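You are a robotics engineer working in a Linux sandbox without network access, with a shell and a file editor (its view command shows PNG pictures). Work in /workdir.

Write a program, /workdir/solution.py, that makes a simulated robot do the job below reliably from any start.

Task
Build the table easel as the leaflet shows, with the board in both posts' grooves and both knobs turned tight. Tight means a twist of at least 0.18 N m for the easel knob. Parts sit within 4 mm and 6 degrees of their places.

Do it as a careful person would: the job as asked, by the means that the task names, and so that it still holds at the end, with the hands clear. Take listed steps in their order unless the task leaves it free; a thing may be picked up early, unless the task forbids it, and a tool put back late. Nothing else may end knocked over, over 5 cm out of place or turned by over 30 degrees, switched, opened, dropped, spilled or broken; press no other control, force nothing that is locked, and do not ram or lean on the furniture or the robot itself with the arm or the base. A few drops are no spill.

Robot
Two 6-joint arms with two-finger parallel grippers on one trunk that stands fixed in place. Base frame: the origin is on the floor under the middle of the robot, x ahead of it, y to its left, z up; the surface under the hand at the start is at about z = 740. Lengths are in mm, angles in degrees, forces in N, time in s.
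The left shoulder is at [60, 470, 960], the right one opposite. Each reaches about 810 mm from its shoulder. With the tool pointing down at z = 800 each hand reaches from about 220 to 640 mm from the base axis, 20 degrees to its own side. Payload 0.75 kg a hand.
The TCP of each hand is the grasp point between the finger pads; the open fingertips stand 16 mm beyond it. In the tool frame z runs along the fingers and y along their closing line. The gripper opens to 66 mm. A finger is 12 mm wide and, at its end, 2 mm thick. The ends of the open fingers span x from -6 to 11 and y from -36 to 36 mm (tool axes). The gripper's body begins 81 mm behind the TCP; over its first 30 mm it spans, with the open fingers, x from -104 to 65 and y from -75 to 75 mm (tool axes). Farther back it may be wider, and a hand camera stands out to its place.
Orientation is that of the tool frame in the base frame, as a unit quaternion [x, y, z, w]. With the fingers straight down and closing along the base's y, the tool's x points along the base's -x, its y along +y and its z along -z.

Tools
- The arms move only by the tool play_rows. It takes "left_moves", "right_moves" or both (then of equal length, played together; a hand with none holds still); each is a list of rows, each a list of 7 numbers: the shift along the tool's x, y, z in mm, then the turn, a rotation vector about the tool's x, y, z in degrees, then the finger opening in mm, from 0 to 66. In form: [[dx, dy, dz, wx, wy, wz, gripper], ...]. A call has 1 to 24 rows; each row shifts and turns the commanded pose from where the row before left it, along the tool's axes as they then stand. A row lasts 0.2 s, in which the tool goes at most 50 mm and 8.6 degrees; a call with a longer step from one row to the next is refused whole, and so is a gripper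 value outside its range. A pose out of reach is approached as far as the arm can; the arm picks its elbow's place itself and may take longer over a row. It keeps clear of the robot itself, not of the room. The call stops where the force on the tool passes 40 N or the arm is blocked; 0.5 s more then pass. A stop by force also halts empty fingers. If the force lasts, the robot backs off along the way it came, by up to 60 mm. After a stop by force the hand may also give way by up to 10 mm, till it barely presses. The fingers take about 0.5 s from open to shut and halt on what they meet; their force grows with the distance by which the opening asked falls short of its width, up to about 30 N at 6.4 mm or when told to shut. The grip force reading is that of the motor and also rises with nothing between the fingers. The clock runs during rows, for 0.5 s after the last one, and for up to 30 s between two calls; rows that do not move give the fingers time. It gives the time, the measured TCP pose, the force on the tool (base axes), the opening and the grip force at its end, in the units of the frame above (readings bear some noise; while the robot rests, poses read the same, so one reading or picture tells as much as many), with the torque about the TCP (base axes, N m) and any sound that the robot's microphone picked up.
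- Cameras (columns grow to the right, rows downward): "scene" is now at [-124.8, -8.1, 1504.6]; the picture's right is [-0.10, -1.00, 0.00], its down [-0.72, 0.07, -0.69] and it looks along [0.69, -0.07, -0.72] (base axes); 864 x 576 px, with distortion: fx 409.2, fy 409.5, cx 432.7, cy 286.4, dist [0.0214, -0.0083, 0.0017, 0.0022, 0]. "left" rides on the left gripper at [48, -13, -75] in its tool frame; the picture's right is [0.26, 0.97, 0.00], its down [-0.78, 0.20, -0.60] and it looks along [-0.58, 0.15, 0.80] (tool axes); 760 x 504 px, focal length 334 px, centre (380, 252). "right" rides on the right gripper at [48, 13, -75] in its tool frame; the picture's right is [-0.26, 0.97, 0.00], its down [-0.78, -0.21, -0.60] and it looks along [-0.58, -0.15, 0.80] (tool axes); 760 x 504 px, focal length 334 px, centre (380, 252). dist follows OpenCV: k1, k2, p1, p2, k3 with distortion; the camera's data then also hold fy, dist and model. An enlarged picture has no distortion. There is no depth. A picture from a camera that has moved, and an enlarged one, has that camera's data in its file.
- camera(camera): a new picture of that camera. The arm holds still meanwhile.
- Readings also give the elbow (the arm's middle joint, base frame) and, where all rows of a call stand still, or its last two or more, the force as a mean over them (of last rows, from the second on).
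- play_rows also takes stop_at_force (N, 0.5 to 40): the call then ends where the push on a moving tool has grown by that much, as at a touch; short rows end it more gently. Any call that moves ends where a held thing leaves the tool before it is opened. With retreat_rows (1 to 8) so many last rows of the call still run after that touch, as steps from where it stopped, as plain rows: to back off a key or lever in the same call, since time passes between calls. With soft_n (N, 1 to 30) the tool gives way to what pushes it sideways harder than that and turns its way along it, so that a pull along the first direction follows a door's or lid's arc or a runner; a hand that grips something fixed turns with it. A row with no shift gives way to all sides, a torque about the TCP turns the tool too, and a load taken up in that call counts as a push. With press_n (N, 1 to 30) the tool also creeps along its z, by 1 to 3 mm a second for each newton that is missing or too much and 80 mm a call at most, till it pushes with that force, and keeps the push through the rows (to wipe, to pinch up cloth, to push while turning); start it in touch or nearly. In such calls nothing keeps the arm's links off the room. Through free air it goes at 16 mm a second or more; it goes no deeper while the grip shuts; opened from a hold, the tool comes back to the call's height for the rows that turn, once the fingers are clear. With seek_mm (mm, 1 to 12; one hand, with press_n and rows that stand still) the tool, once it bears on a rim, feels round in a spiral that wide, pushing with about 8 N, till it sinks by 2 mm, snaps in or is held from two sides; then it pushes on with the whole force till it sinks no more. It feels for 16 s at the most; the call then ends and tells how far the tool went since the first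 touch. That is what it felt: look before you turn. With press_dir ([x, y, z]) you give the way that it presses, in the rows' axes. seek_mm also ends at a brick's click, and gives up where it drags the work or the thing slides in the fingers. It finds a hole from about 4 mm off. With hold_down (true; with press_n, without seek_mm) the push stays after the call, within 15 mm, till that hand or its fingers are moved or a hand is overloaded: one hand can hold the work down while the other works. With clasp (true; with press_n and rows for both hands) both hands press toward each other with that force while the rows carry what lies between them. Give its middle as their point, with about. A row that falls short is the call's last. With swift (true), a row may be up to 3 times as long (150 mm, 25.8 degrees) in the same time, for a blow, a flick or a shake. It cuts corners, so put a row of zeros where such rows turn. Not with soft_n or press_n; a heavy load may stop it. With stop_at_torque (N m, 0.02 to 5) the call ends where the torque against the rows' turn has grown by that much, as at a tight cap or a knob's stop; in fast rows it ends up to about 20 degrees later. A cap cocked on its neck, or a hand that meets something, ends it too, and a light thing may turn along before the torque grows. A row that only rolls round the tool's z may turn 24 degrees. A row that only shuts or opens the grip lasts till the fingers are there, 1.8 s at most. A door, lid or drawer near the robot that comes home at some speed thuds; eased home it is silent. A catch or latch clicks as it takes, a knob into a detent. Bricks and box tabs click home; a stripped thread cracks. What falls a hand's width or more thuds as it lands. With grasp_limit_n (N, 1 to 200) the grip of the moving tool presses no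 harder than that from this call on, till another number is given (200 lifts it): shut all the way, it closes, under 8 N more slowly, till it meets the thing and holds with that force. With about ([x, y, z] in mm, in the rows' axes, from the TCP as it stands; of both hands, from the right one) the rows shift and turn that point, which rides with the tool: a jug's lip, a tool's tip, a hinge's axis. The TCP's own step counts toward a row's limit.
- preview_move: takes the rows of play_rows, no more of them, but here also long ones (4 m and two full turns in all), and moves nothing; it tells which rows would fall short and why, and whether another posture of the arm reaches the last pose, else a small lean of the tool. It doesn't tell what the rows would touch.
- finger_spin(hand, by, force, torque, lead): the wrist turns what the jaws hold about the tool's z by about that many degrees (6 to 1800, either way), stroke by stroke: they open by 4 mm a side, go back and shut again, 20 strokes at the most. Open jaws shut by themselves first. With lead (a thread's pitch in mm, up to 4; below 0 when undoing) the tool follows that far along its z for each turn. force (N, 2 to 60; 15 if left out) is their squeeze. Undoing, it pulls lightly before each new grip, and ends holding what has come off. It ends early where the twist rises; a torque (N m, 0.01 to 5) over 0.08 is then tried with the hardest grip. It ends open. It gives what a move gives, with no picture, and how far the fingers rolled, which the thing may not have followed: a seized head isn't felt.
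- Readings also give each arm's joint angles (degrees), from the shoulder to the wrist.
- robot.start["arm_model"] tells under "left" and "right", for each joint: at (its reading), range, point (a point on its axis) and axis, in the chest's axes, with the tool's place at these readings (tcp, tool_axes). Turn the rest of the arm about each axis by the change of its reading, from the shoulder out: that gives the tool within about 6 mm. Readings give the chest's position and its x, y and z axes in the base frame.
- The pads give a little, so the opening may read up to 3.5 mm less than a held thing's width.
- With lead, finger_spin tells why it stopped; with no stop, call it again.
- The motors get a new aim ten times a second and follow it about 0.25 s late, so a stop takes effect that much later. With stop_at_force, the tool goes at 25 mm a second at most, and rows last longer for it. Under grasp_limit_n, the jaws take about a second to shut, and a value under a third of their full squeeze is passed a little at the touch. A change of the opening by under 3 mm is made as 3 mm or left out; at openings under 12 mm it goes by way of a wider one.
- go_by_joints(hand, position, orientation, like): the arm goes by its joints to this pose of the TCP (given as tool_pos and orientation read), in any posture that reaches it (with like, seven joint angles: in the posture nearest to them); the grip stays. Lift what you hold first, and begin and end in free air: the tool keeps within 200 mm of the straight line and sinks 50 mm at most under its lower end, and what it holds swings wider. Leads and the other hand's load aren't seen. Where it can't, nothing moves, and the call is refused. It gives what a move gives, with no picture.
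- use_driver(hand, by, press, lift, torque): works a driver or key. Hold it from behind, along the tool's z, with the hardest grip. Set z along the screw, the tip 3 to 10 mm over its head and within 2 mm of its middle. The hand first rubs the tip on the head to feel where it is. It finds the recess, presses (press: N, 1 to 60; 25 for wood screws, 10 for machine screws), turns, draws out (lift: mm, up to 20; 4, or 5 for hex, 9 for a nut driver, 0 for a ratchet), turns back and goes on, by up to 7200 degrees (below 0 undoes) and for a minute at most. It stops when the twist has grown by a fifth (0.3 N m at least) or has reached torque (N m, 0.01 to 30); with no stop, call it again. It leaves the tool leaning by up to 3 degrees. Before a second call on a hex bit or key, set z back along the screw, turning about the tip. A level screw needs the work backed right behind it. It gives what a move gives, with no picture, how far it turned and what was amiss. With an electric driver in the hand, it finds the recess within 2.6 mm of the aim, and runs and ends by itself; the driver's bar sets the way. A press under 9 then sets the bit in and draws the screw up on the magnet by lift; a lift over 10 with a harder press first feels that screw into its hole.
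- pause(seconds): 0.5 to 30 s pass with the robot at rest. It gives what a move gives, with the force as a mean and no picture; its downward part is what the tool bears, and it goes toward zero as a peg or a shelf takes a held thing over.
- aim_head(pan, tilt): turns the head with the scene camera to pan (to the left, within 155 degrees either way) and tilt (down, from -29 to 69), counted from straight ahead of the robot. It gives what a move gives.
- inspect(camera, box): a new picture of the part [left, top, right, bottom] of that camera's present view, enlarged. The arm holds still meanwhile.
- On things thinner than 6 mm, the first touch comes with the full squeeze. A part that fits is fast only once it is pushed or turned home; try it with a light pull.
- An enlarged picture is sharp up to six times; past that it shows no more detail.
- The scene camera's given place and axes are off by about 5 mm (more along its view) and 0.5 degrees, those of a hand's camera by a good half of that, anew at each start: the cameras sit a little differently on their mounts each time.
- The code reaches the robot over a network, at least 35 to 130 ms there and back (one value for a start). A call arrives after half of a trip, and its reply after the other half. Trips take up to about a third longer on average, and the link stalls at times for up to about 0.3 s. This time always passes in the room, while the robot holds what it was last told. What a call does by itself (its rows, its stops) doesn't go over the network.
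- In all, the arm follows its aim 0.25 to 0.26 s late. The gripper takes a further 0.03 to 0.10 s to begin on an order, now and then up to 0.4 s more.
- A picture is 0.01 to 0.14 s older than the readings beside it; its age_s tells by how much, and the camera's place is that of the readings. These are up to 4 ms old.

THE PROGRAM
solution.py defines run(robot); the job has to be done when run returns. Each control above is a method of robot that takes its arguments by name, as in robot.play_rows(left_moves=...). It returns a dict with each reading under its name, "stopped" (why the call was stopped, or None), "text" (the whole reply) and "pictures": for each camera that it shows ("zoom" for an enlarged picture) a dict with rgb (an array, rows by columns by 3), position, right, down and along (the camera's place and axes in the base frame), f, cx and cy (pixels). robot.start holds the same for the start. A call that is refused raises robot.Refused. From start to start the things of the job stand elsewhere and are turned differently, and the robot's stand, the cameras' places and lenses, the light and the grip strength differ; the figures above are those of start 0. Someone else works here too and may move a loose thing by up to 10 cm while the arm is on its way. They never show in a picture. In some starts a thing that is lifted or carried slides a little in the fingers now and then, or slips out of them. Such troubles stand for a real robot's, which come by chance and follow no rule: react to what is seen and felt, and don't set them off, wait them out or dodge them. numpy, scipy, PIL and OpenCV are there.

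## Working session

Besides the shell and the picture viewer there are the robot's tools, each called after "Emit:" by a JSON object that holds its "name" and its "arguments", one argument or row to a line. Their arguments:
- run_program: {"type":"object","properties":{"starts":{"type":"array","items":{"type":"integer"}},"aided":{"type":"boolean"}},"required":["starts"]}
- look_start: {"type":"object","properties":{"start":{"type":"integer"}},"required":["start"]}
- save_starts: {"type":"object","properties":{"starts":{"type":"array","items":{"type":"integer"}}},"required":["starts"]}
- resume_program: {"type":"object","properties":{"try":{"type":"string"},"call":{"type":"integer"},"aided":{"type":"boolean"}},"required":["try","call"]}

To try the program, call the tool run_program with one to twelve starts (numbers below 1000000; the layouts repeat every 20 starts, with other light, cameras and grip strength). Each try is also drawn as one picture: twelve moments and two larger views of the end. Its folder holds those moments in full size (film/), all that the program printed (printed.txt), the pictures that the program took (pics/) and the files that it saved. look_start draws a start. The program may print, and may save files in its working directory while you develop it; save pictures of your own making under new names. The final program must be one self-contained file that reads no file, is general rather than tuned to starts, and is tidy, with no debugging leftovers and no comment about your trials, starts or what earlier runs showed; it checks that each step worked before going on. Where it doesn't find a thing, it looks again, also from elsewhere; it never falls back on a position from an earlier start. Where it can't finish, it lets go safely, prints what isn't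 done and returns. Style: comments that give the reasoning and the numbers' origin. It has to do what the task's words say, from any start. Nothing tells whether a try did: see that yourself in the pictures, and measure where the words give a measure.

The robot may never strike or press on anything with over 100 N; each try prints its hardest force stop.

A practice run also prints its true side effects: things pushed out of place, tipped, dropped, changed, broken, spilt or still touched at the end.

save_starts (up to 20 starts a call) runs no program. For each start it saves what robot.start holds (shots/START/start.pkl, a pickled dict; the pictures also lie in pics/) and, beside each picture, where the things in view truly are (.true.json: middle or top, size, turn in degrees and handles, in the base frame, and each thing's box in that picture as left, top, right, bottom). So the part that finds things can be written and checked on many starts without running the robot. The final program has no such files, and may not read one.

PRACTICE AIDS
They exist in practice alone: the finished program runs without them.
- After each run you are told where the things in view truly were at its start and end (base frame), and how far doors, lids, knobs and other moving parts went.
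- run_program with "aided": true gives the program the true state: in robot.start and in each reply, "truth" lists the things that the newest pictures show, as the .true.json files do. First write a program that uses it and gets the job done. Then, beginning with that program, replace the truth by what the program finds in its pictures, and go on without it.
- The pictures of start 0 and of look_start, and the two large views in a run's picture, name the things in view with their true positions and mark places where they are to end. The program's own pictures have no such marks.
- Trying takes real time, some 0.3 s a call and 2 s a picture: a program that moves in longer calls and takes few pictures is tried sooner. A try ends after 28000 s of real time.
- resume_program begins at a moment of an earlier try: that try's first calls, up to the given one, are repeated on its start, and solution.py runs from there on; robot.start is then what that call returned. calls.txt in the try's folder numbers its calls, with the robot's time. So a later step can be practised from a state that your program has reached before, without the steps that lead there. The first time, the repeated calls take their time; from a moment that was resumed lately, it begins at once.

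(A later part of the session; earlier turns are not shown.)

```bash
cd /workdir && grep -v "cand\|nudge" runs/013_start0/notes.txt | cut -c1-190 | sed 's/  */ /g' | head -120
```

```text
[21] fit post 0.57 post 0.56 | [-2.81 -6.37 0.03 0.53 -0.21 -0.02]
[21] fit tray 0.56 |
[23] fit | [-0.79 3.97 2.02 2.17 0.75 -0.37]
[25] fit roll 0.42 rail 0.60 post 0.30 post 0.50 | [-1.05 2.03 0.08 0.11 -0.09 0.06]
[27] fit roll 0.53 post 0.48 | [-1.12 -1.05 1.72 -0.47 -0.14 -0.02]
[30] fit post 0.60 | [-1.52 -2.77 -0.55 -3.17 0.36 6.58]
[32] fit | [-0.8 -1.45 1.07 -0.7 -0.01 -0.22]
[34] fit post 0.49 | [ 0.98 0.3 -0.91 0.06 0.05 0.15]
[36] fit post 0.52 | [ 0.65 -0.13 0.48 -0.08 0.37 -0. ]
[37] drag 1.6 19 [array([-57., 44., 72., -1., 51., 150.]), array([ 44., 26., 103., 2., 49., 5.])]
[37] drag 1.6 26 [array([ -57., 44., 72., -1., 51., -150.]), array([ 44., 26., 103., 2., 49., 5.])]
[37] drag 2.1 29 [array([ -57., 44., 72., -1., 51., -150.]), array([ 45., 25., 105., 2., 48., -145.])]
[37] drag 2.1 30 [array([-57., 44., 72., -1., 51., 150.]), array([ 44., 25., 105., 2., 48., 155.])]
[44] fit | [-0.8 -2.29 -1.59 -0.09 -0.13 0.06] [-0.53 -0.43 -1.15 0.3 -0.59 -0.13]
[47] dragged 1 [ 6. -2.42 3.96] [ 3.68 -1.15 0.52] [-0.3 0.02 0.55 0.33 -0.08 0.26]
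[48] dragged 2 [ 7.46 -0.12 6.86] [ 4.64 -0.51 3.62] [-0.8 0.6 0.48 0.76 0.32 0.28]
[49] dragged 3 [ 9.13 -1.39 8.77] [ 9.61 -1.99 4.39] [-1.36 1.2 0.66 1.64 0.73 0.46]
[50] dragged 4 [10.19 -2.51 9.31] [ 9.92 -2.67 5.2 ] [-1.96 1.2 1.2 2.64 1.2 0.72]
[51] dragged 5 [ 4.85 -1.93 8.79] [11.55 -2.05 4.51] [-2.22 1.2 1.2 3.68 1.2 1.2 ]
[52] dragged 6 [ 0.81 -1.53 8.39] [ 2.62 -1.09 4.76] [-2.21 1.2 1.2 3.93 1.2 0.98]
[53] dragged 6 [ 0.99 -1.74 8.26] [ 2.63 -0.9 4.66] [-2.21 1.2 1.1 4.17 1.2 0.85]
[60] fit | [ 0.24 0.68 -0.33 -0.04 -0.04 -0.01] [ 0.44 -0.59 -0.22 0.11 -0.13 0. ]
[60] base [350.85 -68.71] -90.14071440582367 wanted [339.33 -64.06] -89.99999999991098
[63] fit rail 0.42 fork 0.64 fork 0.60 |
[64] refind rail 0.87 [ 0.46 0.8 0.53 -2.08 0.02 -0.37]
[64] CHECKPOINT
[64] drag 0.6 16 [array([-62., 42., 73., -1., 63., -0.]), array([ 53., 22., 109., 2., 46., -145.])]
[64] drag 1.1 30 [array([ -62., 41., 75., -1., 62., -150.]), array([ 52., 22., 109., 2., 46., 155.])]
[71] fit | [ 0.49 -1.15 -1.06 -0.06 -0.08 0.07] [ 0.64 -0.18 -0.91 0.18 -0.3 -0.08]
[74] dragged 1 [7.94 0.53 0.93] [ 4.41 -0.79 2.35] [-0.6 0.03 0.11 0.42 0.21 0.13]
[75] dragged 1 [5.76 0.55 1.55] [3.24 0.23 2.29] [-1.05 0.16 0.13 0.73 0.55 -0.01]
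[82] fit knob 0.54 | [ 0.17 0.49 0.04 -0. 0.11 0.03] [ 0.05 -0.42 -0.17 0.03 -0.13 -0.04]
[82] base [345.13 -67.22] -90.20583716608206 wanted [335.65 -66.07] -89.99999999991086
[85] fit rail 0.43 fork 0.61 fork 0.60 |
[86] refind rail 0.75 [ 0.26 -0.27 -0.45 -0.12 -0.1 0.05]
[86] CHECKPOINT
[86] PLAN right fork -> right fork 11.4 left [ 0. -3.28 46. ] [-31. 47. 76. -18. 86. -25.] [-53. 59. 52. -60. 33. 77.]
[91] fit cup 0.55 | [-0.45 0.72 -1.09 0.15 -0.14 0. ]
[94] fit cup 0.35 | [-0.21 0.25 -0. -0.04 -0.06 0.02]
[95] at grasp [ 0.29 0.31 -0.4 0.05 0.24 0.14]
[96] closed 33.0 34
[99] fit cup 0.60 | [-0.26 0.09 0.05 0.01 0.29 0.02]
[99] lifted 33.0 [ 0.85 0.04 -0.27 -0.36 -0.55 1.62]
[103] fit post 0.64 finger 0.39 | [-0.94 -0.64 -0.36 -0.11 -0.08 -0. ]
[103] seen [-1.05 0.78 34.59] [ 1.15 0.65 -0.05]
[106] fit post 0.50 fork 0.58 finger 0.60 | [-0.32 -0.1 0.15 0.01 0.03 -0.01]
[106] seen [-1.1 -0.94 25.73] [-0.15 0.05 -0.32]
[111] settled [ 0.12 0.37 24.12]
[112] pushed 0 [ 1.25 -1.19 21.48]
[115] fit rail 0.59 post 0.47 fork 0.61 finger 0.54 | [ 0.03 -0.15 0.06 0. -0.1 0.03]
[115] seen [-2.01 1.05 22.08] [ 0.68 0.57 -0.21]
[117] settled [ 0.09 0.4 24. ]
[118] pushed 1 [ 1.79 -2.87 20.27]
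[121] fit rail 0.57 post 0.47 fork 0.63 | [-0.71 -0.15 -0.28 0.03 0.01 -0.02]
[121] seen [-1.24 1.34 21.42] [0.67 0.77 0.17]
[124] settled [ 0.05 -0.28 24.17]
[125] pushed 2 [-0.19 -0.02 18.78]
[127] fit post 0.42 fork 0.62 finger 0.61 | [ 0.44 -0.1 0.2 -0.03 -0.02 0.05]
[127] seen [ 0.25 -0.2 18.91] [ 0.63 0.39 -0.34]
[128] slid [ 0.42 -0.7 -0.59]
[133] fit roll 0.65 post 0.34 post 0.58 | [-0.72 0.02 0.07 0.18 -0.06 0.07]
[133] END fork [-0.22 -0.11 -0.44] [ 0.16 0.48 -0.54]
[135] fit rail 0.43 fork 0.50 fork 0.61 |
[136] refind rail 0.78 [-1.09 1.7 0.26 -0.43 -0.09 0.63]
[137] refind fork 0.92 [ 0.36 0.32 -0.02 -2.12 -0.7 -0.64]
[137] CHECKPOINT
[137] PLAN left fork -> left fork 7.7 left [ 0.04 -1.15 46.02] [-43. 39. 84. -12. 67. -30.] [-35. 42. 103. 68. -59. -33.]
[141] fit cup 0.63 | [-0.15 -0.7 -0.63 0.29 0.18 0.13]
[144] fit cup 0.53 | [ 0.01 0.91 0.01 0.02 0.06 -0.03]
[147] at grasp [-1.17 -0.8 1. -0.25 0.09 0.04]
[148] closed 33.0 34
[151] fit cup 0.57 | [-0.01 -0.06 -0.08 0.09 0.06 0.03]
[151] lifted 33.0 [-1.57 0.04 0.94 -0.96 0.87 -0.71]
[151] REFUSED go_by_joints it found no way there; nothing moved
[152] REFUSED go_by_joints it found no way there; nothing moved
[157] fit roll 0.28 rail 0.61 post 0.47 post 0.27 knob 0.50 finger 0.62 | [ 0.6 -0.12 -0.39 -0.32 -0.31 0.04]
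[157] seen [ 2.38 1.19 35.5 ] [ 0.88 -0.47 1.84]
[160] fit post 0.59 knob 0.64 | [ 0.2 0.11 0.57 0.02 -0.02 0.07]
[160] seen [ 1.17 0.61 26.9 ] [0.01 0.04 0.18]
[161] settled [ 0.17 -0.06 25.07]
[162] pushed 0 [ 0.28 0.84 16.05]
[164] fit post 0.46 knob 0.14 | [-0.08 -0.23 0.03 0.01 -0.04 -0.04]
[164] seen [ 0.42 0.58 15.64] [0.4 0.55 0.19]
[165] slid [ 0.59 0.14 -0.56]
[170] fit post 0.37 post 0.43 knob 0.14 | [-0.09 -0.24 0.33 0.07 -0.15 0.08]
[170] END fork [ 0.22 0.64 -0.36] [0.94 0.27 0.17]
[173] fit rail 0.48 fork 0.61 |
[174] refind rail 0.81 [-0.89 -0.06 0.49 -0.13 1.04 -0.04]
[174] CHECKPOINT
[174] PLAN paper roll -> paper roll 2.1 right [0. 0. 0.] [ -6. 23. 109. 3. 47. -1.] [ 49. 40. 70. 2. 68. 145.]
[178] fit | [-0.42 2.08 -1.38 0.52 0.1 0.19]
[181] fit | [ 0.29 0.18 0.12 0.09 -0.03 -0. ]
[182] at grasp [ 0.03 -0.41 -0.16 -0.11 -0.05 -0. ]
[183] closed 41.3 42
[186] fit post 0.59 post 0.61 | [-0.27 -0.02 -0.32 0.03 -0.02 0.08]
[186] lifted 41.3 [ 0.25 0.09 0.14 0.68 -0.06 -0.1 ]
[190] fit post 0.58 fork 0.60 fork 0.59 | [-1.08 0.45 -0.25 0.16 -0.49 0.06]
[190] seen [-1.33 -2.2 30.11 -2.78 -2.19 31.84] [-0.54 0. -0.45]
[193] fit | [-0.54 -0.37 0.29 -0.05 -0.03 0.01]
[193] seen [-0.04 0.32 23.24 0.01 0.32 22.97] [ 0.08 -0. 0.02]
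[199] settled [ 0.04 1.16 18.05 0.06 1.16 18.15]
[200] pushed 0 [-0.21 -1.06 9.94 -0.63 -1.05 12.4 ]
[202] fit post 0.58 | [ 0.12 -0.04 -0.04 0.05 -0.05 0. ]
[202] seen [ 0.05 -1.05 10.05 -0.49 -1.04 12.39] [-0.73 0. -0.17]
[203] slid [ 0.21 -0.82 -0.33 -0.1 -0.82 -0.31]
[208] fit | [-0.66 -0.12 0.17 0.03 -0.06 0.06]
[208] END roll [ 0.1 -0.56 -0.2 -0.29 -0.55 -0.22] [ 0.01 0. -0.12]
[210] fit rail 0.40 fork 0.52 |
[211] refind rail 0.83 [-0.92 1.03 0.44 -0.09 0.06 -0.14]
[211] CHECKPOINT
[211] PLAN left post -> left post 6.3 right [ 0. 0. 160.] [ 18. 36. 86. 2. 56. -156.] [ 45. 34. 107. -49. -65. -146.]
[215] fit post 0.57 post 0.64 | [ 0.07 0.81 0.48 -0.04 -0.54 0.15]
[218] fit base 0.64 post 0.51 post 0.40 | [-0.49 -0.09 0.11 0.04 -0.03 0.07]
[219] at grasp [ 0.58 0.1 1.56 0.05 -0.17 -0.08]
[220] closed 21.0 22
[223] fit astray post 0.52 post 0.39 | [-0.24 0.01 0.3 0.05 -0.06 0.07]
[223] refind post 0.34 [-0.57 -0.01 0.15 0.91 0.27 -0.17]
[223] fit post 0.51 post 0.38 | [-0.38 0.05 0.38 0.05 -0.07 0.05]
[223] Traceback (most recent call last):
 File "solution.py", line 2013, in run
```

```bash
cd /workdir; wc -l src/* dev/*.py; cat src/10_geometry.py src/20_shapes.py
```

```text
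    94 src/10_geometry.py
   283 src/20_shapes.py
   313 src/30_vision.py
    64 src/40_kinematics.py
   226 src/50_arm.py
   252 src/60_eyes.py
   346 src/70_plan.py
   210 src/80_skills.py
   169 src/90_job.py
    11 dev/chk.py
    22 dev/col.py
    35 dev/dims.py
     9 dev/draw.py
    29 dev/e1.py
    28 dev/e2.py
    17 dev/e3.py
    16 dev/e4.py
    26 dev/e5.py
    19 dev/goals.py
     8 dev/lay.py
    29 dev/lib.py
    58 dev/logger.py
    13 dev/mont.py
    12 dev/r2.py
    13 dev/rect.py
     9 dev/t1.py
    11 dev/t10.py
    17 dev/t11.py
    47 dev/t12.py
    34 dev/t13.py
    16 dev/t14.py
    30 dev/t15.py
    10 dev/t16.py
     6 dev/t17.py
    29 dev/t2.py
    42 dev/t3.py
    28 dev/t4.py
    13 dev/t5.py
    15 dev/t6.py
    11 dev/t7.py
     5 dev/t8.py
    19 dev/t9.py
  2644 total
import itertools
from collections import namedtuple

import cv2
import numpy as np
from scipy.linalg import block_diag
from scipy.spatial import ConvexHull
from scipy.spatial.transform import Rotation

# ---------------------------------------------------------------------------
# Geometry. Poses are 4 x 4 matrices, lengths mm, angles degrees.
# ---------------------------------------------------------------------------

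X, Y, Z = np.eye(3)


def unit(v):
    v = np.asarray(v, float)
    return v / (np.linalg.norm(v, axis=-1, keepdims=True) + 1e-12)


def pose(rotation=None, position=(0, 0, 0)):
    t = np.eye(4)
    if rotation is not None:
        t[:3, :3] = rotation
    t[:3, 3] = position
    return t


def shift(x=0.0, y=0.0, z=0.0):
    return pose(None, (x, y, z))


def turn(axis, angle, about=(0, 0, 0)):
    """The motion that turns by `angle` round `axis` through the point `about`."""
    r = cv2.Rodrigues(unit(axis) * np.radians(angle))[0]
    return pose(r, np.asarray(about, float) - r @ about)


def frame(z, x, position=(0, 0, 0)):
    """The pose with this z axis whose x axis lies nearest to `x`."""
    z = unit(z)
    x = unit(np.asarray(x, float) - z * np.dot(x, z))
    return pose(np.c_[x, np.cross(z, x), z], position)


def inverse(t):
    return pose(t[:3, :3].T, -t[:3, :3].T @ t[:3, 3])


def apply(t, points):
    return np.asarray(points, float) @ t[:3, :3].T + t[:3, 3]


def rotvec(t):
    return np.degrees(Rotation.from_matrix(t[:3, :3]).as_rotvec())


def twist(step, about=(0, 0, 0)):
    """The motion that turns by the rotation vector step[3:] round `about`, then shifts by step[:3]."""
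    return shift(*step[:3]) @ turn(step[3:], np.linalg.norm(step[3:]), about)


def difference(a, b, point=(0, 0, 0)):
    """Shift of a body's `point` and turn, in the axes of the frame both poses are given in, from b to a."""
    return np.r_[apply(a, point) - apply(b, point), rotvec(a @ inverse(b))]


def gap(a, b, point=(0, 0, 0)):
    """Distance and angle between two poses."""
    d = difference(a, b, point)
    return np.linalg.norm(d[:3]), np.linalg.norm(d[3:])


def blend(a, b, share, point=(0, 0, 0)):
    """The pose on the way from a to b along which the body's `point` goes straight."""
    return twist(difference(b, a, point) * share, apply(a, point)) @ a


def heading(v):
    return np.degrees(np.arctan2(v[1], v[0]))


def angle_between(a, b):
    return np.degrees(np.arccos(np.clip(unit(a) @ unit(b), -1, 1)))


def wrap(angle, period=360):
    return (angle + period / 2) % period - period / 2


def ramp(v, zero, one):
    return np.clip((v - zero) / (one - zero), 0, 1)


# ---------------------------------------------------------------------------
# Shapes. Outer sizes are the kit's; holes, grooves and chamfers were measured in
# enlarged pictures of the parts and of the gripper.
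# ---------------------------------------------------------------------------

TABLE = 740.0                 # the surface under the hands
TRAY_FLOOR = TABLE + 4
BASE_TOP = TABLE + 30
POST_X, FORK_X, CUP_X = 100.0, 92.0, 82.0    # the base's holes, either side of its middle
FORK_Y, CUP_Y = 54.0, -53.0
SOCKET_DEPTH, SLOT_DEPTH, RECESS_DEPTH = 22.0, 22.0, 20.0
POST_LENGTH, STUD_LENGTH = 178.0, 24.0
NOTCH_FLOOR = 50.0            # above the fork's foot
BOARD_WIDTH, BOARD_HEIGHT = 189.0, 156.0
RAIL_THICKNESS = 12.0
KNOB_HEIGHT = 21.0
FINGER_TIP = 16.0             # beyond the TCP
PINCH = np.array([3.5, 0, 10])    # the middle of the pads' ends, in the tool's axes: that is where they bear


def rectangle(width, depth, radius=0.0, middle=(0, 0)):
    points = []
    for k, corner in enumerate(((1, 1), (-1, 1), (-1, -1), (1, -1))):
        for a in np.radians(90 * k + (np.linspace(0, 90, 5) if radius else np.zeros(1))):
            points.append(np.multiply(corner, (width / 2 - radius, depth / 2 - radius))
                          + radius * np.array([np.cos(a), np.sin(a)]))
    return np.array(points) + middle


def circle(radius, middle=(0, 0), count=36):
    a = np.arange(count) * 2 * np.pi / count
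    return np.c_[np.cos(a), np.sin(a)] * np.reshape(radius, (-1, 1)) + middle


def extrude(outline, *heights):
    return np.array([(x, y, z) for z in heights for x, y in outline], float)


def cuboid(xs, ys, zs):
    return np.array(list(itertools.product(xs, ys, zs)), float)


class Solid:
    """A convex piece of a body: it hides what lies behind it and is in the way of the hands."""

    def __init__(self, points):
        hull = ConvexHull(points)
        self.corners = np.asarray(points, float)[hull.vertices]
        self.planes = np.unique(np.round(hull.equations, 3), axis=0)
        self.middle = (self.corners.min(0) + self.corners.max(0)) / 2
        self.radius = np.linalg.norm(self.corners - self.middle, axis=1).max()

    def skin(self, spacing=9.0):
        """Points along the edges: two convex solids that meet have an edge of one inside the other."""
        on_face = np.abs(self.corners @ self.planes[:, :3].T + self.planes[:, 3]) < 0.2
        points = [self.corners]
        for i, j in zip(*np.nonzero(np.triu(on_face.astype(int) @ on_face.T >= 2, 1))):
            count = int(np.linalg.norm(self.corners[i] - self.corners[j]) / spacing)
            points.append(np.linspace(self.corners[i], self.corners[j], count + 2)[1:-1])
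        points = np.vstack(points)
        return points[np.unique(np.round(points / (spacing / 2)), axis=0, return_index=True)[1]]

    def distance(self, points):
        """Distance to the farthest face plane: exact in front of a face, too small near a corner."""
        return (points @ self.planes[:, :3].T + self.planes[:, 3]).max(-1)

    def hides(self, points, eye):
        start = points @ self.planes[:, :3].T + self.planes[:, 3] + 0.25
        rate = unit(eye - points) @ self.planes[:, :3].T
        reach = -start / np.where(np.abs(rate) < 1e-9, 1e-9, rate)
        enter = np.where(rate < 0, reach, 0).max(1)
        leave = np.where(rate >= 0, reach, np.inf).min(1)
        return np.minimum(leave, np.linalg.norm(eye - points, axis=1)) > np.maximum(enter, 0) + 0.1


class Shape:
    """Points along a body's edges, each with the two faces that meet there, and its solids."""
    SPACING = 2.0

    def __init__(self, colour):
        self.colour = colour
        self.solids = []
        self.samples = []
        self.bulk = []                # the corners of what has the body's own colour

    def edge(self, a, b, normals, chamfer=0.0, rim=False, colour=None):
        """`rim`: the edge of a hole, with the body's own colour on both sides."""
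        length = np.linalg.norm(b - a)
        count = max(1, round(length / self.SPACING))
        n1, n2 = unit(normals)
        inward1, inward2 = unit(n1 * (n1 @ n2) - n2), unit(n2 * (n1 @ n2) - n1)
        for share in (np.arange(count) + 0.5) / count:
            self.samples.append((a + (b - a) * share, unit(b - a), n1, n2, inward1, inward2, chamfer,
                                 rim, n1 @ n2 < 0.6, length / count, colour or self.colour))

    def outline(self, outline, z, up, chamfer=0.0, rim=False, place=np.eye(4), colour=None):
        for a, b in zip(outline, np.roll(outline, -1, 0)):
            out = unit([b[1] - a[1], a[0] - b[0], 0]) * (-1 if rim else 1)
            self.edge(apply(place, [*a, z]), apply(place, [*b, z]), np.array([up * Z, out]) @ place[:3, :3].T,
                      chamfer, rim, colour)

    def prism(self, outline, low, high, chamfers=(0, 0, 0), place=np.eye(4), pieces=None, ends=(1, 1), colour=None):
        """An anticlockwise outline drawn out along z; chamfers at its foot, sides and top."""
        for wanted, z, up, chamfer in zip(ends, (low, high), (-1, 1), chamfers[::2]):
            if wanted:
                self.outline(outline, z, up, chamfer, place=place, colour=colour)
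        for before, point, after in zip(np.roll(outline, 1, 0), outline, np.roll(outline, -1, 0)):
            u, v = point - before, after - point
            if u[0] * v[1] - u[1] * v[0] > 1e-6:
                normals = np.array([[u[1], -u[0], 0], [v[1], -v[0], 0]]) @ place[:3, :3].T
                self.edge(apply(place, [*point, low + chamfers[0]]), apply(place, [*point, high - chamfers[2]]),
                          normals, chamfers[1], colour=colour)
        for piece in pieces or [outline]:
            self.solids.append(Solid(apply(place, extrude(piece, low, high))))
            if colour is None:
                self.bulk += list(self.solids[-1].corners)
        return self

    def finish(self, creases=True):
        """`creases`: whether an edge shows where both its faces are in view."""
        if self.samples:
            (self.points, self.tangents, self.normal1, self.normal2, self.inward1, self.inward2, self.chamfers,
             self.rims, self.sharp, self.lengths, self.colours) = map(np.array, zip(*self.samples))
            self.sharp &= creases
        self.corners = np.vstack([s.corners for s in self.solids])
        self.bulk = np.array(self.bulk or self.corners)
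        self.middle = (self.bulk.min(0) + self.bulk.max(0)) / 2
        self.radius = np.linalg.norm(self.corners - self.middle, axis=1).max()
        self.skin = np.vstack([s.skin() for s in self.solids])
        return self


UPRIGHT = turn(X, 90)         # stands an outline drawn in x and y up in x and z


def base_shape():
    """Origin in the middle of the top; x along it, y toward the forks."""
    s = Shape("wood").prism(rectangle(250, 172, 10), -30, 0, (1, 0, 1))
    for side in (-1, 1):
        for hole in (rectangle(22.6, 22.6, 0, (side * POST_X, 0)), rectangle(12.6, 34.6, 0, (side * FORK_X, FORK_Y)),
                     circle(22.5, (side * CUP_X, CUP_Y))):
            s.outline(hole, 0, 1, 0.6, rim=True)
    return s.finish()


def fork_shape():
    """Origin under the foot; x across the prongs, z toward them."""
    half = np.array([(17, 0), (17, 63), (13, 68), (8, 68), (5.7, 62), (5.7, 52.5), (3, NOTCH_FLOOR)])
    prong = np.array([(5.7, 50), (17, 50), (17, 63), (13, 68), (8, 68), (5.7, 62)])
    pieces = [rectangle(34, 50, 0, (0, 25)), prong, prong * (-1, 1)]
    return Shape("blue").prism(np.r_[half, half[::-1] * (-1, 1)], -6, 6, (0.8, 0.8, 0.8), UPRIGHT, pieces).finish()


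def post_shape():
    """Origin under the foot; z toward the stud, the groove on the +x face."""
    s = Shape("wood")
    cheek = rectangle(6, 8.5, 0, (8, 6.75))
    s.prism(rectangle(22, 22), 0, POST_LENGTH, (1.0, 0.35, 0.2), pieces=[rectangle(16, 22, 0, (-3, 0)), cheek, cheek * (1, -1)])
    for side in (-1, 1):
        s.edge(np.array([11, 2.5 * side, 1.5]), np.array([11, 2.5 * side, POST_LENGTH]), [X, -side * Y], rim=True)
    s.prism(circle(2.9, count=16), POST_LENGTH, POST_LENGTH + STUD_LENGTH, (0, 0, 1.2), ends=(0, 1), colour="any")
    return s.finish()


def board_shape():
    """Origin in the middle; x along the long edges, y through it."""
    return Shape("green").prism(rectangle(BOARD_WIDTH, BOARD_HEIGHT, 4), -2, 2, (0.9, 0, 0.9), UPRIGHT).finish(creases=False)


def rail_shape():
    """Origin in the middle; x along it, z along its holes."""
    s = Shape("wood").prism(rectangle(232, 24, 6.5), -6, 6, (0.8, 0, 0.8))
    for side, up in itertools.product((-1, 1), (-1, 1)):
        s.outline(circle(3.45, (side * POST_X, 0), 16), 6 * up, up, 0.6, rim=True)
    return s.finish()


def roll_shape():
    """Origin in the middle; z along the axle."""
    s = Shape("white").prism(circle(20.9), -80, 80, (0.5, 0, 0.5))
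    s.prism(circle(5, count=20), 80, 105.6, (0, 0, 0.8), ends=(0, 1), colour="wood")
    s.prism(circle(5, count=20), -105.6, -80, (0.8, 0, 0), ends=(1, 0), colour="wood")
    return s.finish()


def cup_shape():
    """Origin under the bottom; z toward the mouth."""
    s = Shape("yellow").prism(circle(21.8), 0, 54, (1.6, 0, 0.4))
    s.outline(circle(19.8), 54, 1, 0.2, rim=True)
    return s.finish(creases=False)


def knob_shape():
    """Origin under the hub; z toward the head, a lobe on x."""
    s = Shape("red").prism(circle(15.65 + 0.92 * np.cos(np.arange(48) * np.pi / 4), count=48), 7, KNOB_HEIGHT, (0.5, 0, 0.8))
    return s.prism(circle(10, count=24), 0, 7, (0.5, 0, 0), ends=(1, 0)).finish()


def tray_shape():
    """Origin under the middle; x along the longer sides."""
    rims = [rectangle(330, 6, 0, (0, s * 137)) for s in (-1, 1)] + [rectangle(6, 280, 0, (s * 162, 0)) for s in (-1, 1)]
    s = Shape("tray").prism(rectangle(330, 280, 14), 0, 16, (3.5, 0, 6), pieces=rims)
    s.solids.append(Solid(extrude(rectangle(330, 280), 0, TRAY_FLOOR - TABLE)))
    return s.finish(creases=False)


def block_shape(*pieces):
    """A body that is only in the way and isn't looked for."""
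    s = Shape(None)
    s.solids = [Solid(p) for p in pieces]
    return s.finish()


def finger_shape(side):
    """In the tool's axes, from the inner face at the tip. The faces part toward the root."""
    def section(xs, ys, z):
        return np.array([(xs[0], ys[0], z), (xs[0], ys[1], z), (xs[1], ys[1], z), (xs[1], ys[0], z)]) * (1, side, 1)

    tip, neck = section((-1.5, 8.5), (0, 1.8), FINGER_TIP), section((-11.7, 14.7), (2.7, 14.5), -14)
    knee, root = section((-30, 28), (8, 28), -45), section((-22, 22), (8, 28), -79)
    s = Shape("black")
    normals = [unit(np.cross(tip[(k + 1) % 4] - tip[k], neck[k] - tip[k])) for k in range(4)]
    normals = [n * np.sign(n @ (tip[k] - np.r_[tip, neck].mean(0))) for k, n in enumerate(normals)]
    for k in range(4):
        s.edge(tip[k], tip[(k + 1) % 4], [normals[k], Z])
        s.edge(tip[k], neck[k], [normals[k], normals[k - 1]])
    s.solids = [Solid(np.r_[tip, neck]), Solid(np.r_[neck, knee, root])]
    return s.finish(creases=False)


def palm_shape(side):
    """The fingers' slide, their motor, a bracket, the camera and the wrist, in the tool's axes."""
    return block_shape(cuboid((-38, 33), (-75, 75), (-104, -79)), cuboid((-38, 15), (-22, 22), (-140, -104)),
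                       cuboid((-114, -37), (-24, 24), (-144, -102)),
                       cuboid((41, 66), (-13 * side - 14, -13 * side + 14), (-98, -76)),
                       cuboid((-30, 30), (-30, 30), (-215, -140)))


UPPER_ARM_SHAPE = block_shape(cuboid((-35, 35), (-45, 45), (0, 270)), cuboid((-30, 95), (-55, 55), (260, 340)))
FOREARM_SHAPE = block_shape(cuboid((0, 190), (-22, 22), (-22, 22)), cuboid((190, 320), (-38, 38), (-26, 26)))
SHAPES = dict(base=base_shape(), fork=fork_shape(), post=post_shape(), board=board_shape(), rail=rail_shape(),
              roll=roll_shape(), cup=cup_shape(), knob=knob_shape(), tray=tray_shape())


class Body:
    """A shape at a pose, given in its parent's frame (the room's if it has none).

    `doubt` is the covariance of that pose at the next look: of the shift of the `pivot` and of the
    turn, along the parent's axes. After a look it goes back to `play`."""

    def __init__(self, name, shape=None, local=None, parent=None):
        self.name, self.shape, self.parent = name, shape, parent
        self.local = np.eye(4) if local is None else local
        self.guesses = []             # other poses that it may have taken
        self.allow(0, 0)

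    @property
    def pose(self):
        return self.local if self.parent is None else self.parent.pose @ self.local

    @pose.setter
    def pose(self, value):
        self.local = value if self.parent is None else inverse(self.parent.pose) @ value

    def attach(self, parent):
        where = self.pose
        self.parent = parent
        self.pose = where

    def lineage(self):
        return [self] + (self.parent.lineage() if self.parent else [])

    def allow(self, shifts, turns, pivot=(0, 0, 0)):
        self.play = self.doubt = variances(shifts, turns)
        self.pivot = np.asarray(pivot, float)

    def loosen(self, shifts, turns):
        self.doubt = self.play + variances(shifts, turns)


def variances(shifts, turns):
    return np.diag(np.r_[np.broadcast_to(shifts, 3), np.broadcast_to(turns, 3)] ** 2 + 1e-6)
```

```bash
cd /workdir; cat src/30_vision.py
```

```text
# ---------------------------------------------------------------------------
# Vision: the shapes' edges are fitted to the edges in one or more pictures.
# ---------------------------------------------------------------------------

def likeness(colour, rgb):
    """How much pixels look like a material, 0 to 1. Ratios of the channels are used, since they
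    outlast shade and exposure; the bounds lie midway between the kit's colours."""
    log = np.log(rgb + 8.0)
    r, b, level = log[..., 0] - log[..., 1], log[..., 2] - log[..., 1], rgb.max(-1)
    if colour == "wood":
        return ramp(r - b, 0.16, 0.3) * ramp(r, 0.0, 0.07) * ramp(r, 0.6, 0.45) * ramp(b, -0.95, -0.75) * ramp(b, -0.05, -0.12)
    if colour == "blue":
        return ramp(b, 0.22, 0.36) * ramp(r, 0.15, 0.05) * ramp(b + r, -0.02, 0.08)
    if colour == "green":
        return ramp(r, -0.1, -0.2) * ramp(b, -0.03, -0.12)
    if colour == "yellow":
        return ramp(b, -0.6, -0.8) * ramp(r, 0.7, 0.5) * ramp(r + 0.42 * b, 0.0, -0.1)
    if colour == "red":
        return ramp(r, 0.25, 0.4) * ramp(r + 1.2 * b, 0.05, 0.2)
    if colour == "white":
        return ramp(np.abs(r - b), 0.2, 0.1) * ramp(np.abs(r + b), 0.3, 0.2) * ramp(level, 50, 75)
    if colour == "tray":
        return ramp(b - r, 0.08, 0.15) * ramp(b, 0.36, 0.25) * ramp(b, -0.06, 0.0) * ramp(level, 45, 70)
    if colour == "black":
        return ramp(level, 85, 60) * ramp(np.abs(r - b), 0.45, 0.3) * ramp(np.abs(r + b), 0.45, 0.3)
    return np.ones(r.shape)


def white_balance(rgb):
    """Gains that make the commonest pale colour, which is the table's, grey."""
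    pixels = np.asarray(rgb, float)[::3, ::3].reshape(-1, 3)
    log = np.log(pixels[(pixels.max(1) > 90) & (pixels.max(1) < 245)] + 1)
    tints, tint = log - log.mean(1, keepdims=True), np.zeros(3)
    for width in (0.15, 0.1, 0.06, 0.04, 0.04, 0.04):
        near = np.exp(-0.5 * ((tints - tint) ** 2).sum(1) / width ** 2)
        tint = near @ tints / (near.sum() + 1e-9)
    return np.exp(-tint)


class View:
    """A picture, and the body that carries the camera at `offset`."""

    def __init__(self, picture, carrier, offset=np.eye(4), balance=(1, 1, 1)):
        self.carrier, self.offset = carrier, offset
        self.rgb = cv2.GaussianBlur(np.asarray(picture["rgb"], np.float32), (0, 0), 0.7) * np.float32(balance)
        self.size = np.array(self.rgb.shape[1::-1])
        self.focal = np.array([picture["f"], picture.get("fy", picture["f"])], float)
        self.centre = np.array([picture["cx"], picture["cy"]], float) - 0.5    # pixels count from their corners
        self.dist = np.r_[np.ravel(picture.get("dist", [])), np.zeros(5)][:5]

    @property
    def pose(self):
        return self.carrier.pose @ self.offset

    def project(self, points):
        """Pixels and depths of points in the room."""
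        q = apply(inverse(self.pose), points)
        depth = q[..., 2]
        x, y = (np.clip(q[..., k] / np.maximum(depth, 1.0), -1.8, 1.8) for k in (0, 1))
        k1, k2, p1, p2, k3 = self.dist
        rr = x * x + y * y
        radial = 1 + rr * (k1 + rr * (k2 + rr * k3))
        bent = np.stack([x * radial + 2 * p1 * x * y + p2 * (rr + 2 * x * x),
                         y * radial + p1 * (rr + 2 * y * y) + 2 * p2 * x * y], -1)
        return bent * self.focal + self.centre, depth

    def shows(self, points, margin=3):
        pixels, depth = self.project(points)
        return (depth > 15) & np.all((pixels > margin) & (pixels < self.size - 1 - margin), -1)

    def may_show(self, body):
        pixels, depth = self.project(apply(body.pose, body.shape.middle))
        reach = 1.5 * self.focal[0] * (body.shape.radius + 15) / max(depth, 1)
        return depth > -body.shape.radius and (depth < body.shape.radius or np.all((pixels > -reach) & (pixels < self.size + reach)))

    def on_plane(self, pixels, height):
        """Where the rays through these pixels meet a level plane."""
        flat = cv2.undistortPoints(((np.reshape(pixels, (-1, 1, 2)) - self.centre) / self.focal), np.eye(3), self.dist)
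        rays = np.c_[flat[:, 0], np.ones(len(flat))] @ self.pose[:3, :3].T
        eye = self.pose[:3, 3]
        return eye + rays * ((height - eye[2]) / np.minimum(rays[:, 2], -1e-3))[:, None]

    def sample(self, pixels):
        flat = np.asarray(pixels, np.float32).reshape(len(pixels), -1, 2)
        return cv2.remap(self.rgb, flat, None, cv2.INTER_LINEAR, borderMode=cv2.BORDER_REPLICATE).reshape(*pixels.shape[:-1], 3)


def stated_pose(picture):
    axes = np.array([picture["right"], picture["down"], picture["along"]], float).T
    return pose(Rotation.from_matrix(axes).as_matrix(), picture["position"])


def hidden(points, eye, bodies):
    """Which points of the room are covered by one of the bodies."""
    covered = np.zeros(len(points), bool)
    rays = unit(points - eye)
    for body in bodies:
        back = inverse(body.pose)
        local_eye, local_points, local_rays = apply(back, eye), apply(back, points), rays @ back[:3, :3].T
        for solid in body.shape.solids:
            to_middle = solid.middle - local_eye
            near = ~covered & (to_middle @ to_middle - (local_rays @ to_middle) ** 2 < solid.radius ** 2)
            if near.any() and solid.distance(local_eye) > 0:
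                covered[near] = solid.hides(local_points[near], local_eye)
    return covered


class Trace:
    """The edges of one body that one view should show, and the edges found near them."""
    KEPT = 4      # rival edges kept for each point

    def __init__(self, view, body, others):
        self.view, self.body = view, body
        s, where = body.shape, body.pose
        eye = view.pose[:3, 3]
        sight = unit(apply(inverse(where), eye) - s.points)
        facing1, facing2 = (sight * s.normal1).sum(1), (sight * s.normal2).sum(1)
        contour = (facing1 > 0) != (facing2 > 0)
        crease = (facing1 > 0.15) & (facing2 > 0.15) & s.sharp
        # A face seen almost edge-on merges with the contour beside it, so it gives no crease.
        use = np.flatnonzero((contour | crease) & (np.abs((sight * s.tangents).sum(1)) < 0.95))
        across = unit(np.cross(sight[use], s.tangents[use]))
        across *= np.where((across * (s.normal1 + s.normal2)[use]).sum(1) < 0, -1, 1)[:, None]
        # Of a chamfer's two edges the contour is the outer one; a crease is taken midway between them.
        first = ((s.inward1 - s.inward2)[use] * across).sum(1) > 0
        share = np.where(contour[use], first, 0.5)[:, None]
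        points = s.points[use] + s.chamfers[use, None] * (share * s.inward1[use] + (1 - share) * s.inward2[use])
        seen = view.shows(apply(where, points), 5)
        seen[seen] = ~hidden(apply(where, (s.points[use] + 0.3 * across)[seen]), eye, others)
        use, self.points, across = use[seen], points[seen], across[seen]
        self.contour, self.rim, self.colours = contour[use], s.rims[use], s.colours[use]
        self.pixels, depth = view.project(apply(where, self.points))
        self.scale = view.focal[0] / depth
        along = view.project(apply(where, self.points + 0.5 * s.tangents[use]))[0] - self.pixels
        outward = view.project(apply(where, self.points + 0.5 * across))[0] - self.pixels
        self.along = unit(along)
        self.normal = self.along[:, ::-1] * (1, -1)
        self.normal *= np.where((self.normal * outward).sum(1) < 0, -1, 1)[:, None]
        self.lengths = s.lengths[use] * np.minimum(1, 2 * np.linalg.norm(along, axis=1) / self.scale)

    def __len__(self):
        return len(self.points)

    def search(self, reach):
        """Keeps the strongest edges within `reach` pixels that have the body's colour on the inside."""
        steps = np.arange(-int(reach) - 4, int(reach) + 5)
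        line = self.pixels[:, None] + self.normal[:, None] * steps[:, None]
        strip = sum(self.view.sample(line + self.along[:, None] * k) for k in (-2, 0, 2)) / 3
        slope = np.linalg.norm(strip[:, 2:] - strip[:, :-2], axis=-1)
        inner, outer = strip[:, 1:-7], strip[:, 7:-1]
        inside, outside = np.zeros(inner.shape[:2]), np.zeros(inner.shape[:2])
        for colour in set(self.colours):
            rows = self.colours == colour
            inside[rows], outside[rows] = likeness(colour, inner[rows]), likeness(colour, outer[rows])
        before, here, after = slope[:, 2:-4], slope[:, 3:-3], slope[:, 4:-2]
        contrast = np.linalg.norm(outer - inner, axis=-1) / (np.linalg.norm(outer + inner, axis=-1) / 2 + 40)
        own_beyond = (self.rim | ~self.contour)[:, None]
        strength = inside * np.where(own_beyond, 0.7 * outside, 1 - 0.55 * outside) * ramp(contrast, 0.035, 0.2)
        if self.body.shape.colour != "black":
            strength *= 1 - 0.6 * likeness("black", outer) * ~own_beyond    # may be a finger's edge instead
        strength *= (here >= before) & (here > after) & (here > 2.5) * (here > 0.15 * np.linalg.norm(outer - inner, axis=-1))
        best = np.argsort(-strength, axis=1)[:, :self.KEPT]
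        fine = np.clip((before - after) / (2 * np.minimum(before - 2 * here + after, -1e-3)), -0.5, 0.5)
        self.offsets = np.take_along_axis(steps[4:-4] + fine, best, 1)
        self.strengths = np.take_along_axis(strength, best, 1)

    def misses(self):
        """Pixels from each predicted edge to its rivals, at the bodies' present poses."""
        now = self.view.project(apply(self.body.pose, self.points))[0]
        return self.offsets - ((now - self.pixels) * self.normal).sum(1)[:, None]

    def hits(self):
        return ((np.abs(self.misses()) < 2.2 * self.noise()[:, None]) & (self.strengths > 0.1)).any(1)

    def jacobian(self, free):
        """Pixels that each edge point moves outward for each mm or degree that a free body moves."""
        points = apply(self.body.pose, self.points)
        camera = self.view.pose
        q = apply(inverse(camera), points)
        pull = np.c_[self.normal, -(self.normal * q[:, :2]).sum(1) / q[:, 2]] * (self.view.focal[0] / q[:, 2:])
        pull = pull @ camera[:3, :3].T
        result = np.zeros((len(points), len(free), 6))
        for k, body in enumerate(free):
            sign = (body in self.body.lineage()) - (body in self.view.carrier.lineage())
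            if sign:
                axes = body.parent.pose[:3, :3] if body.parent else np.eye(3)
                lever = points - apply(body.pose, body.pivot)
                result[:, k] = sign * np.c_[pull @ axes, np.radians(np.cross(lever, pull) @ axes)]
        return result.reshape(len(points), -1)

    def noise(self):
        """Pixels by which a true edge may miss: 0.5 px of the picture and 0.2 mm of the shape."""
        return np.hypot(0.5, 0.2 * self.scale)


class Fit:
    """Moves the free bodies, within their doubt, till the subjects' edges lie on those in the views.

    Each edge point is drawn to all its rivals by their strength and nearness; the nearness that
    counts shrinks from the whole doubt to the picture's noise, so wrong edges drop out."""
    CORRELATED = 10.0     # mm of an edge whose errors go together and count as one measurement

    def __init__(self, views, subjects, free, others=()):
        self.free, self.starts = free, [body.local for body in free]
        others = list(dict.fromkeys([*subjects, *others]))
        self.prior = self.covariance = block_diag(*[body.doubt for body in free])
        pairs = [(v, b) for v in views for b in subjects if v.may_show(b)]
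        spread, last = 1.0, False
        while not last:
            self.traces = [t for t in (Trace(v, b, others) for v, b in pairs) if len(t) > 3]
            jacobians = [t.jacobian(free) for t in self.traces]
            loose = [spread * np.sqrt((j @ self.prior * j).sum(1)) for j in jacobians]
            widths = [np.hypot(each, 1.3 * t.noise()) for t, each in zip(self.traces, loose)]
            for t, width in zip(self.traces, widths):
                t.search(np.clip(2.5 * width.max(), 4, 90))
            for shrink in (1, 0.8, 0.65, 0.5):
                self.step(jacobians, [width * shrink for width in widths])
            last = all(np.median(each / t.noise()) < 1.2 for t, each in zip(self.traces, loose))
            spread *= 0.55

    def step(self, jacobians, widths):
        normal = np.linalg.inv(self.prior)
        pull = -normal @ np.concatenate([self.moved(body) for body in self.free])
        for t, jacobian, width in zip(self.traces, jacobians, widths):
            width = np.maximum(width, 1.3 * t.noise())
            misses = t.misses()
            belief = t.strengths * np.exp(-0.5 * (misses / width[:, None]) ** 2)
            total = belief.sum(1)
            weight = total / (total + 0.15) * t.lengths / self.CORRELATED / np.maximum(t.noise(), 0.4 * width) ** 2
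            normal += jacobian.T @ (jacobian * weight[:, None])
            pull += jacobian.T @ (weight * (belief * misses).sum(1) / (total + 1e-9))
        self.covariance = np.linalg.inv(normal)
        for body, step in zip(self.free, (self.covariance @ pull).reshape(-1, 6)):
            body.local = twist(step, apply(body.local, body.pivot)) @ body.local

    def moved(self, body):
        return difference(body.local, self.starts[self.free.index(body)], body.pivot)

    def undo(self):
        for body, start in zip(self.free, self.starts):
            body.local = start

    def lengths(self, bodies):
        """Millimetres of the bodies' edges that the pictures bear out, and that they should."""
        traces = [t for t in self.traces if t.body in bodies]
        return sum(t.lengths[t.hits()].sum() for t in traces), sum(t.lengths.sum() for t in traces)

    def score(self, body):
        """Edges found less edges missed, to choose between poses."""
        found, expected = self.lengths([body])
        return found - 1.5 * (expected - found)

    def firmness(self, body):
        """The share of the body's edges that is borne out, in the direction where it is least: a post that
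        has slid along itself still fits with its long edges, but not with its ends. A few mm of edge say little."""
        found, expected = 5 * np.eye(3), 5 * np.eye(3)
        for t in (t for t in self.traces if t.body is body):
            across = t.normal @ t.view.pose[:3, :2].T
            expected += across.T @ (across * t.lengths[:, None])
            found += across.T @ (across * (t.lengths * t.hits())[:, None])
        return np.linalg.eigvals(np.linalg.solve(expected, found)).real.min()

    def doubt(self, body):
        """The covariance that is left in a free body's pose."""
        k = 6 * self.free.index(body)
        return self.covariance[k:k + 6, k:k + 6]


def silhouette(shape, where, eye, height):
    """A shape's convex outline as seen from `eye`, cast on a level plane."""
    rays = apply(where, shape.bulk) - eye
    cast = eye[:2] + rays[:, :2] * ((height - eye[2]) / rays[:, 2:])
    return cv2.convexHull(cast.astype(np.float32))[:, 0]


def sightings(view, shape, rest, floor, period, area, known=()):
    """Places (score, x, y, turn) where a shape, resting in the pose `rest`, fills a patch of its colour.

    The picture is laid flat at the height of the shape's middle, 2 mm to a cell, and the silhouette is
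    slid over each patch in all turns. Its inside should be of that colour and a band round it not."""
    cell = 2.0
    corners = apply(rest, shape.corners)
    height = floor + corners[:, 2].max() / 2
    low = np.array(area[0], float)
    xs, ys = np.meshgrid(*[np.arange(a, b, cell) for a, b in zip(*area)])
    grid = np.stack([xs, ys, np.full_like(xs, height)], -1)
    mask = np.float32(likeness(shape.colour, view.sample(view.project(grid)[0])) * view.shows(grid, 1))
    eye = view.pose[:3, 3]
    for body in known:
        if body.shape.colour == shape.colour:
            cv2.fillConvexPoly(mask, np.int32((silhouette(body.shape, body.pose, eye, height) - low) / cell + 0.5), 0.0)
    reach = int(shape.radius * 1.3 / cell) + 8
    count, _, boxes, _ = cv2.connectedComponentsWithStats(np.uint8(mask > 0.6))
    padded = np.pad(mask, reach)
    found = []
    for left, top, width, depth, size in boxes[1:count]:
        middle = low + cell * np.array([left + width / 2, top + depth / 2])
        patch = padded[top:top + depth + 2 * reach, left:left + width + 2 * reach]
        for angle in np.arange(0, period, min(period, max(4, 400 / shape.radius))):
            outline = silhouette(shape, shift(*middle, floor) @ turn(Z, angle) @ rest, eye, height) - middle
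            inside = cv2.fillConvexPoly(np.zeros((2 * reach + 1,) * 2, np.float32), np.int32(outline / cell + reach + 0.5), 1.0)
            if size < 0.3 * inside.sum():
                break
            band = cv2.dilate(inside, np.ones((9, 9))) - inside
            scores = cv2.matchTemplate(patch, inside / inside.sum() - 0.7 * band / band.sum(), cv2.TM_CCORR)
            _, score, _, (column, row) = cv2.minMaxLoc(scores)
            found.append((score, *(low + cell * np.array([left + column, top + row])), angle))
    best = []
    for sighting in sorted(found, reverse=True):
        if sighting[0] > 0.4 and all(np.hypot(*np.subtract(sighting, other)[1:3]) > 20 for other in best):
            best.append(sighting)
    return best
```

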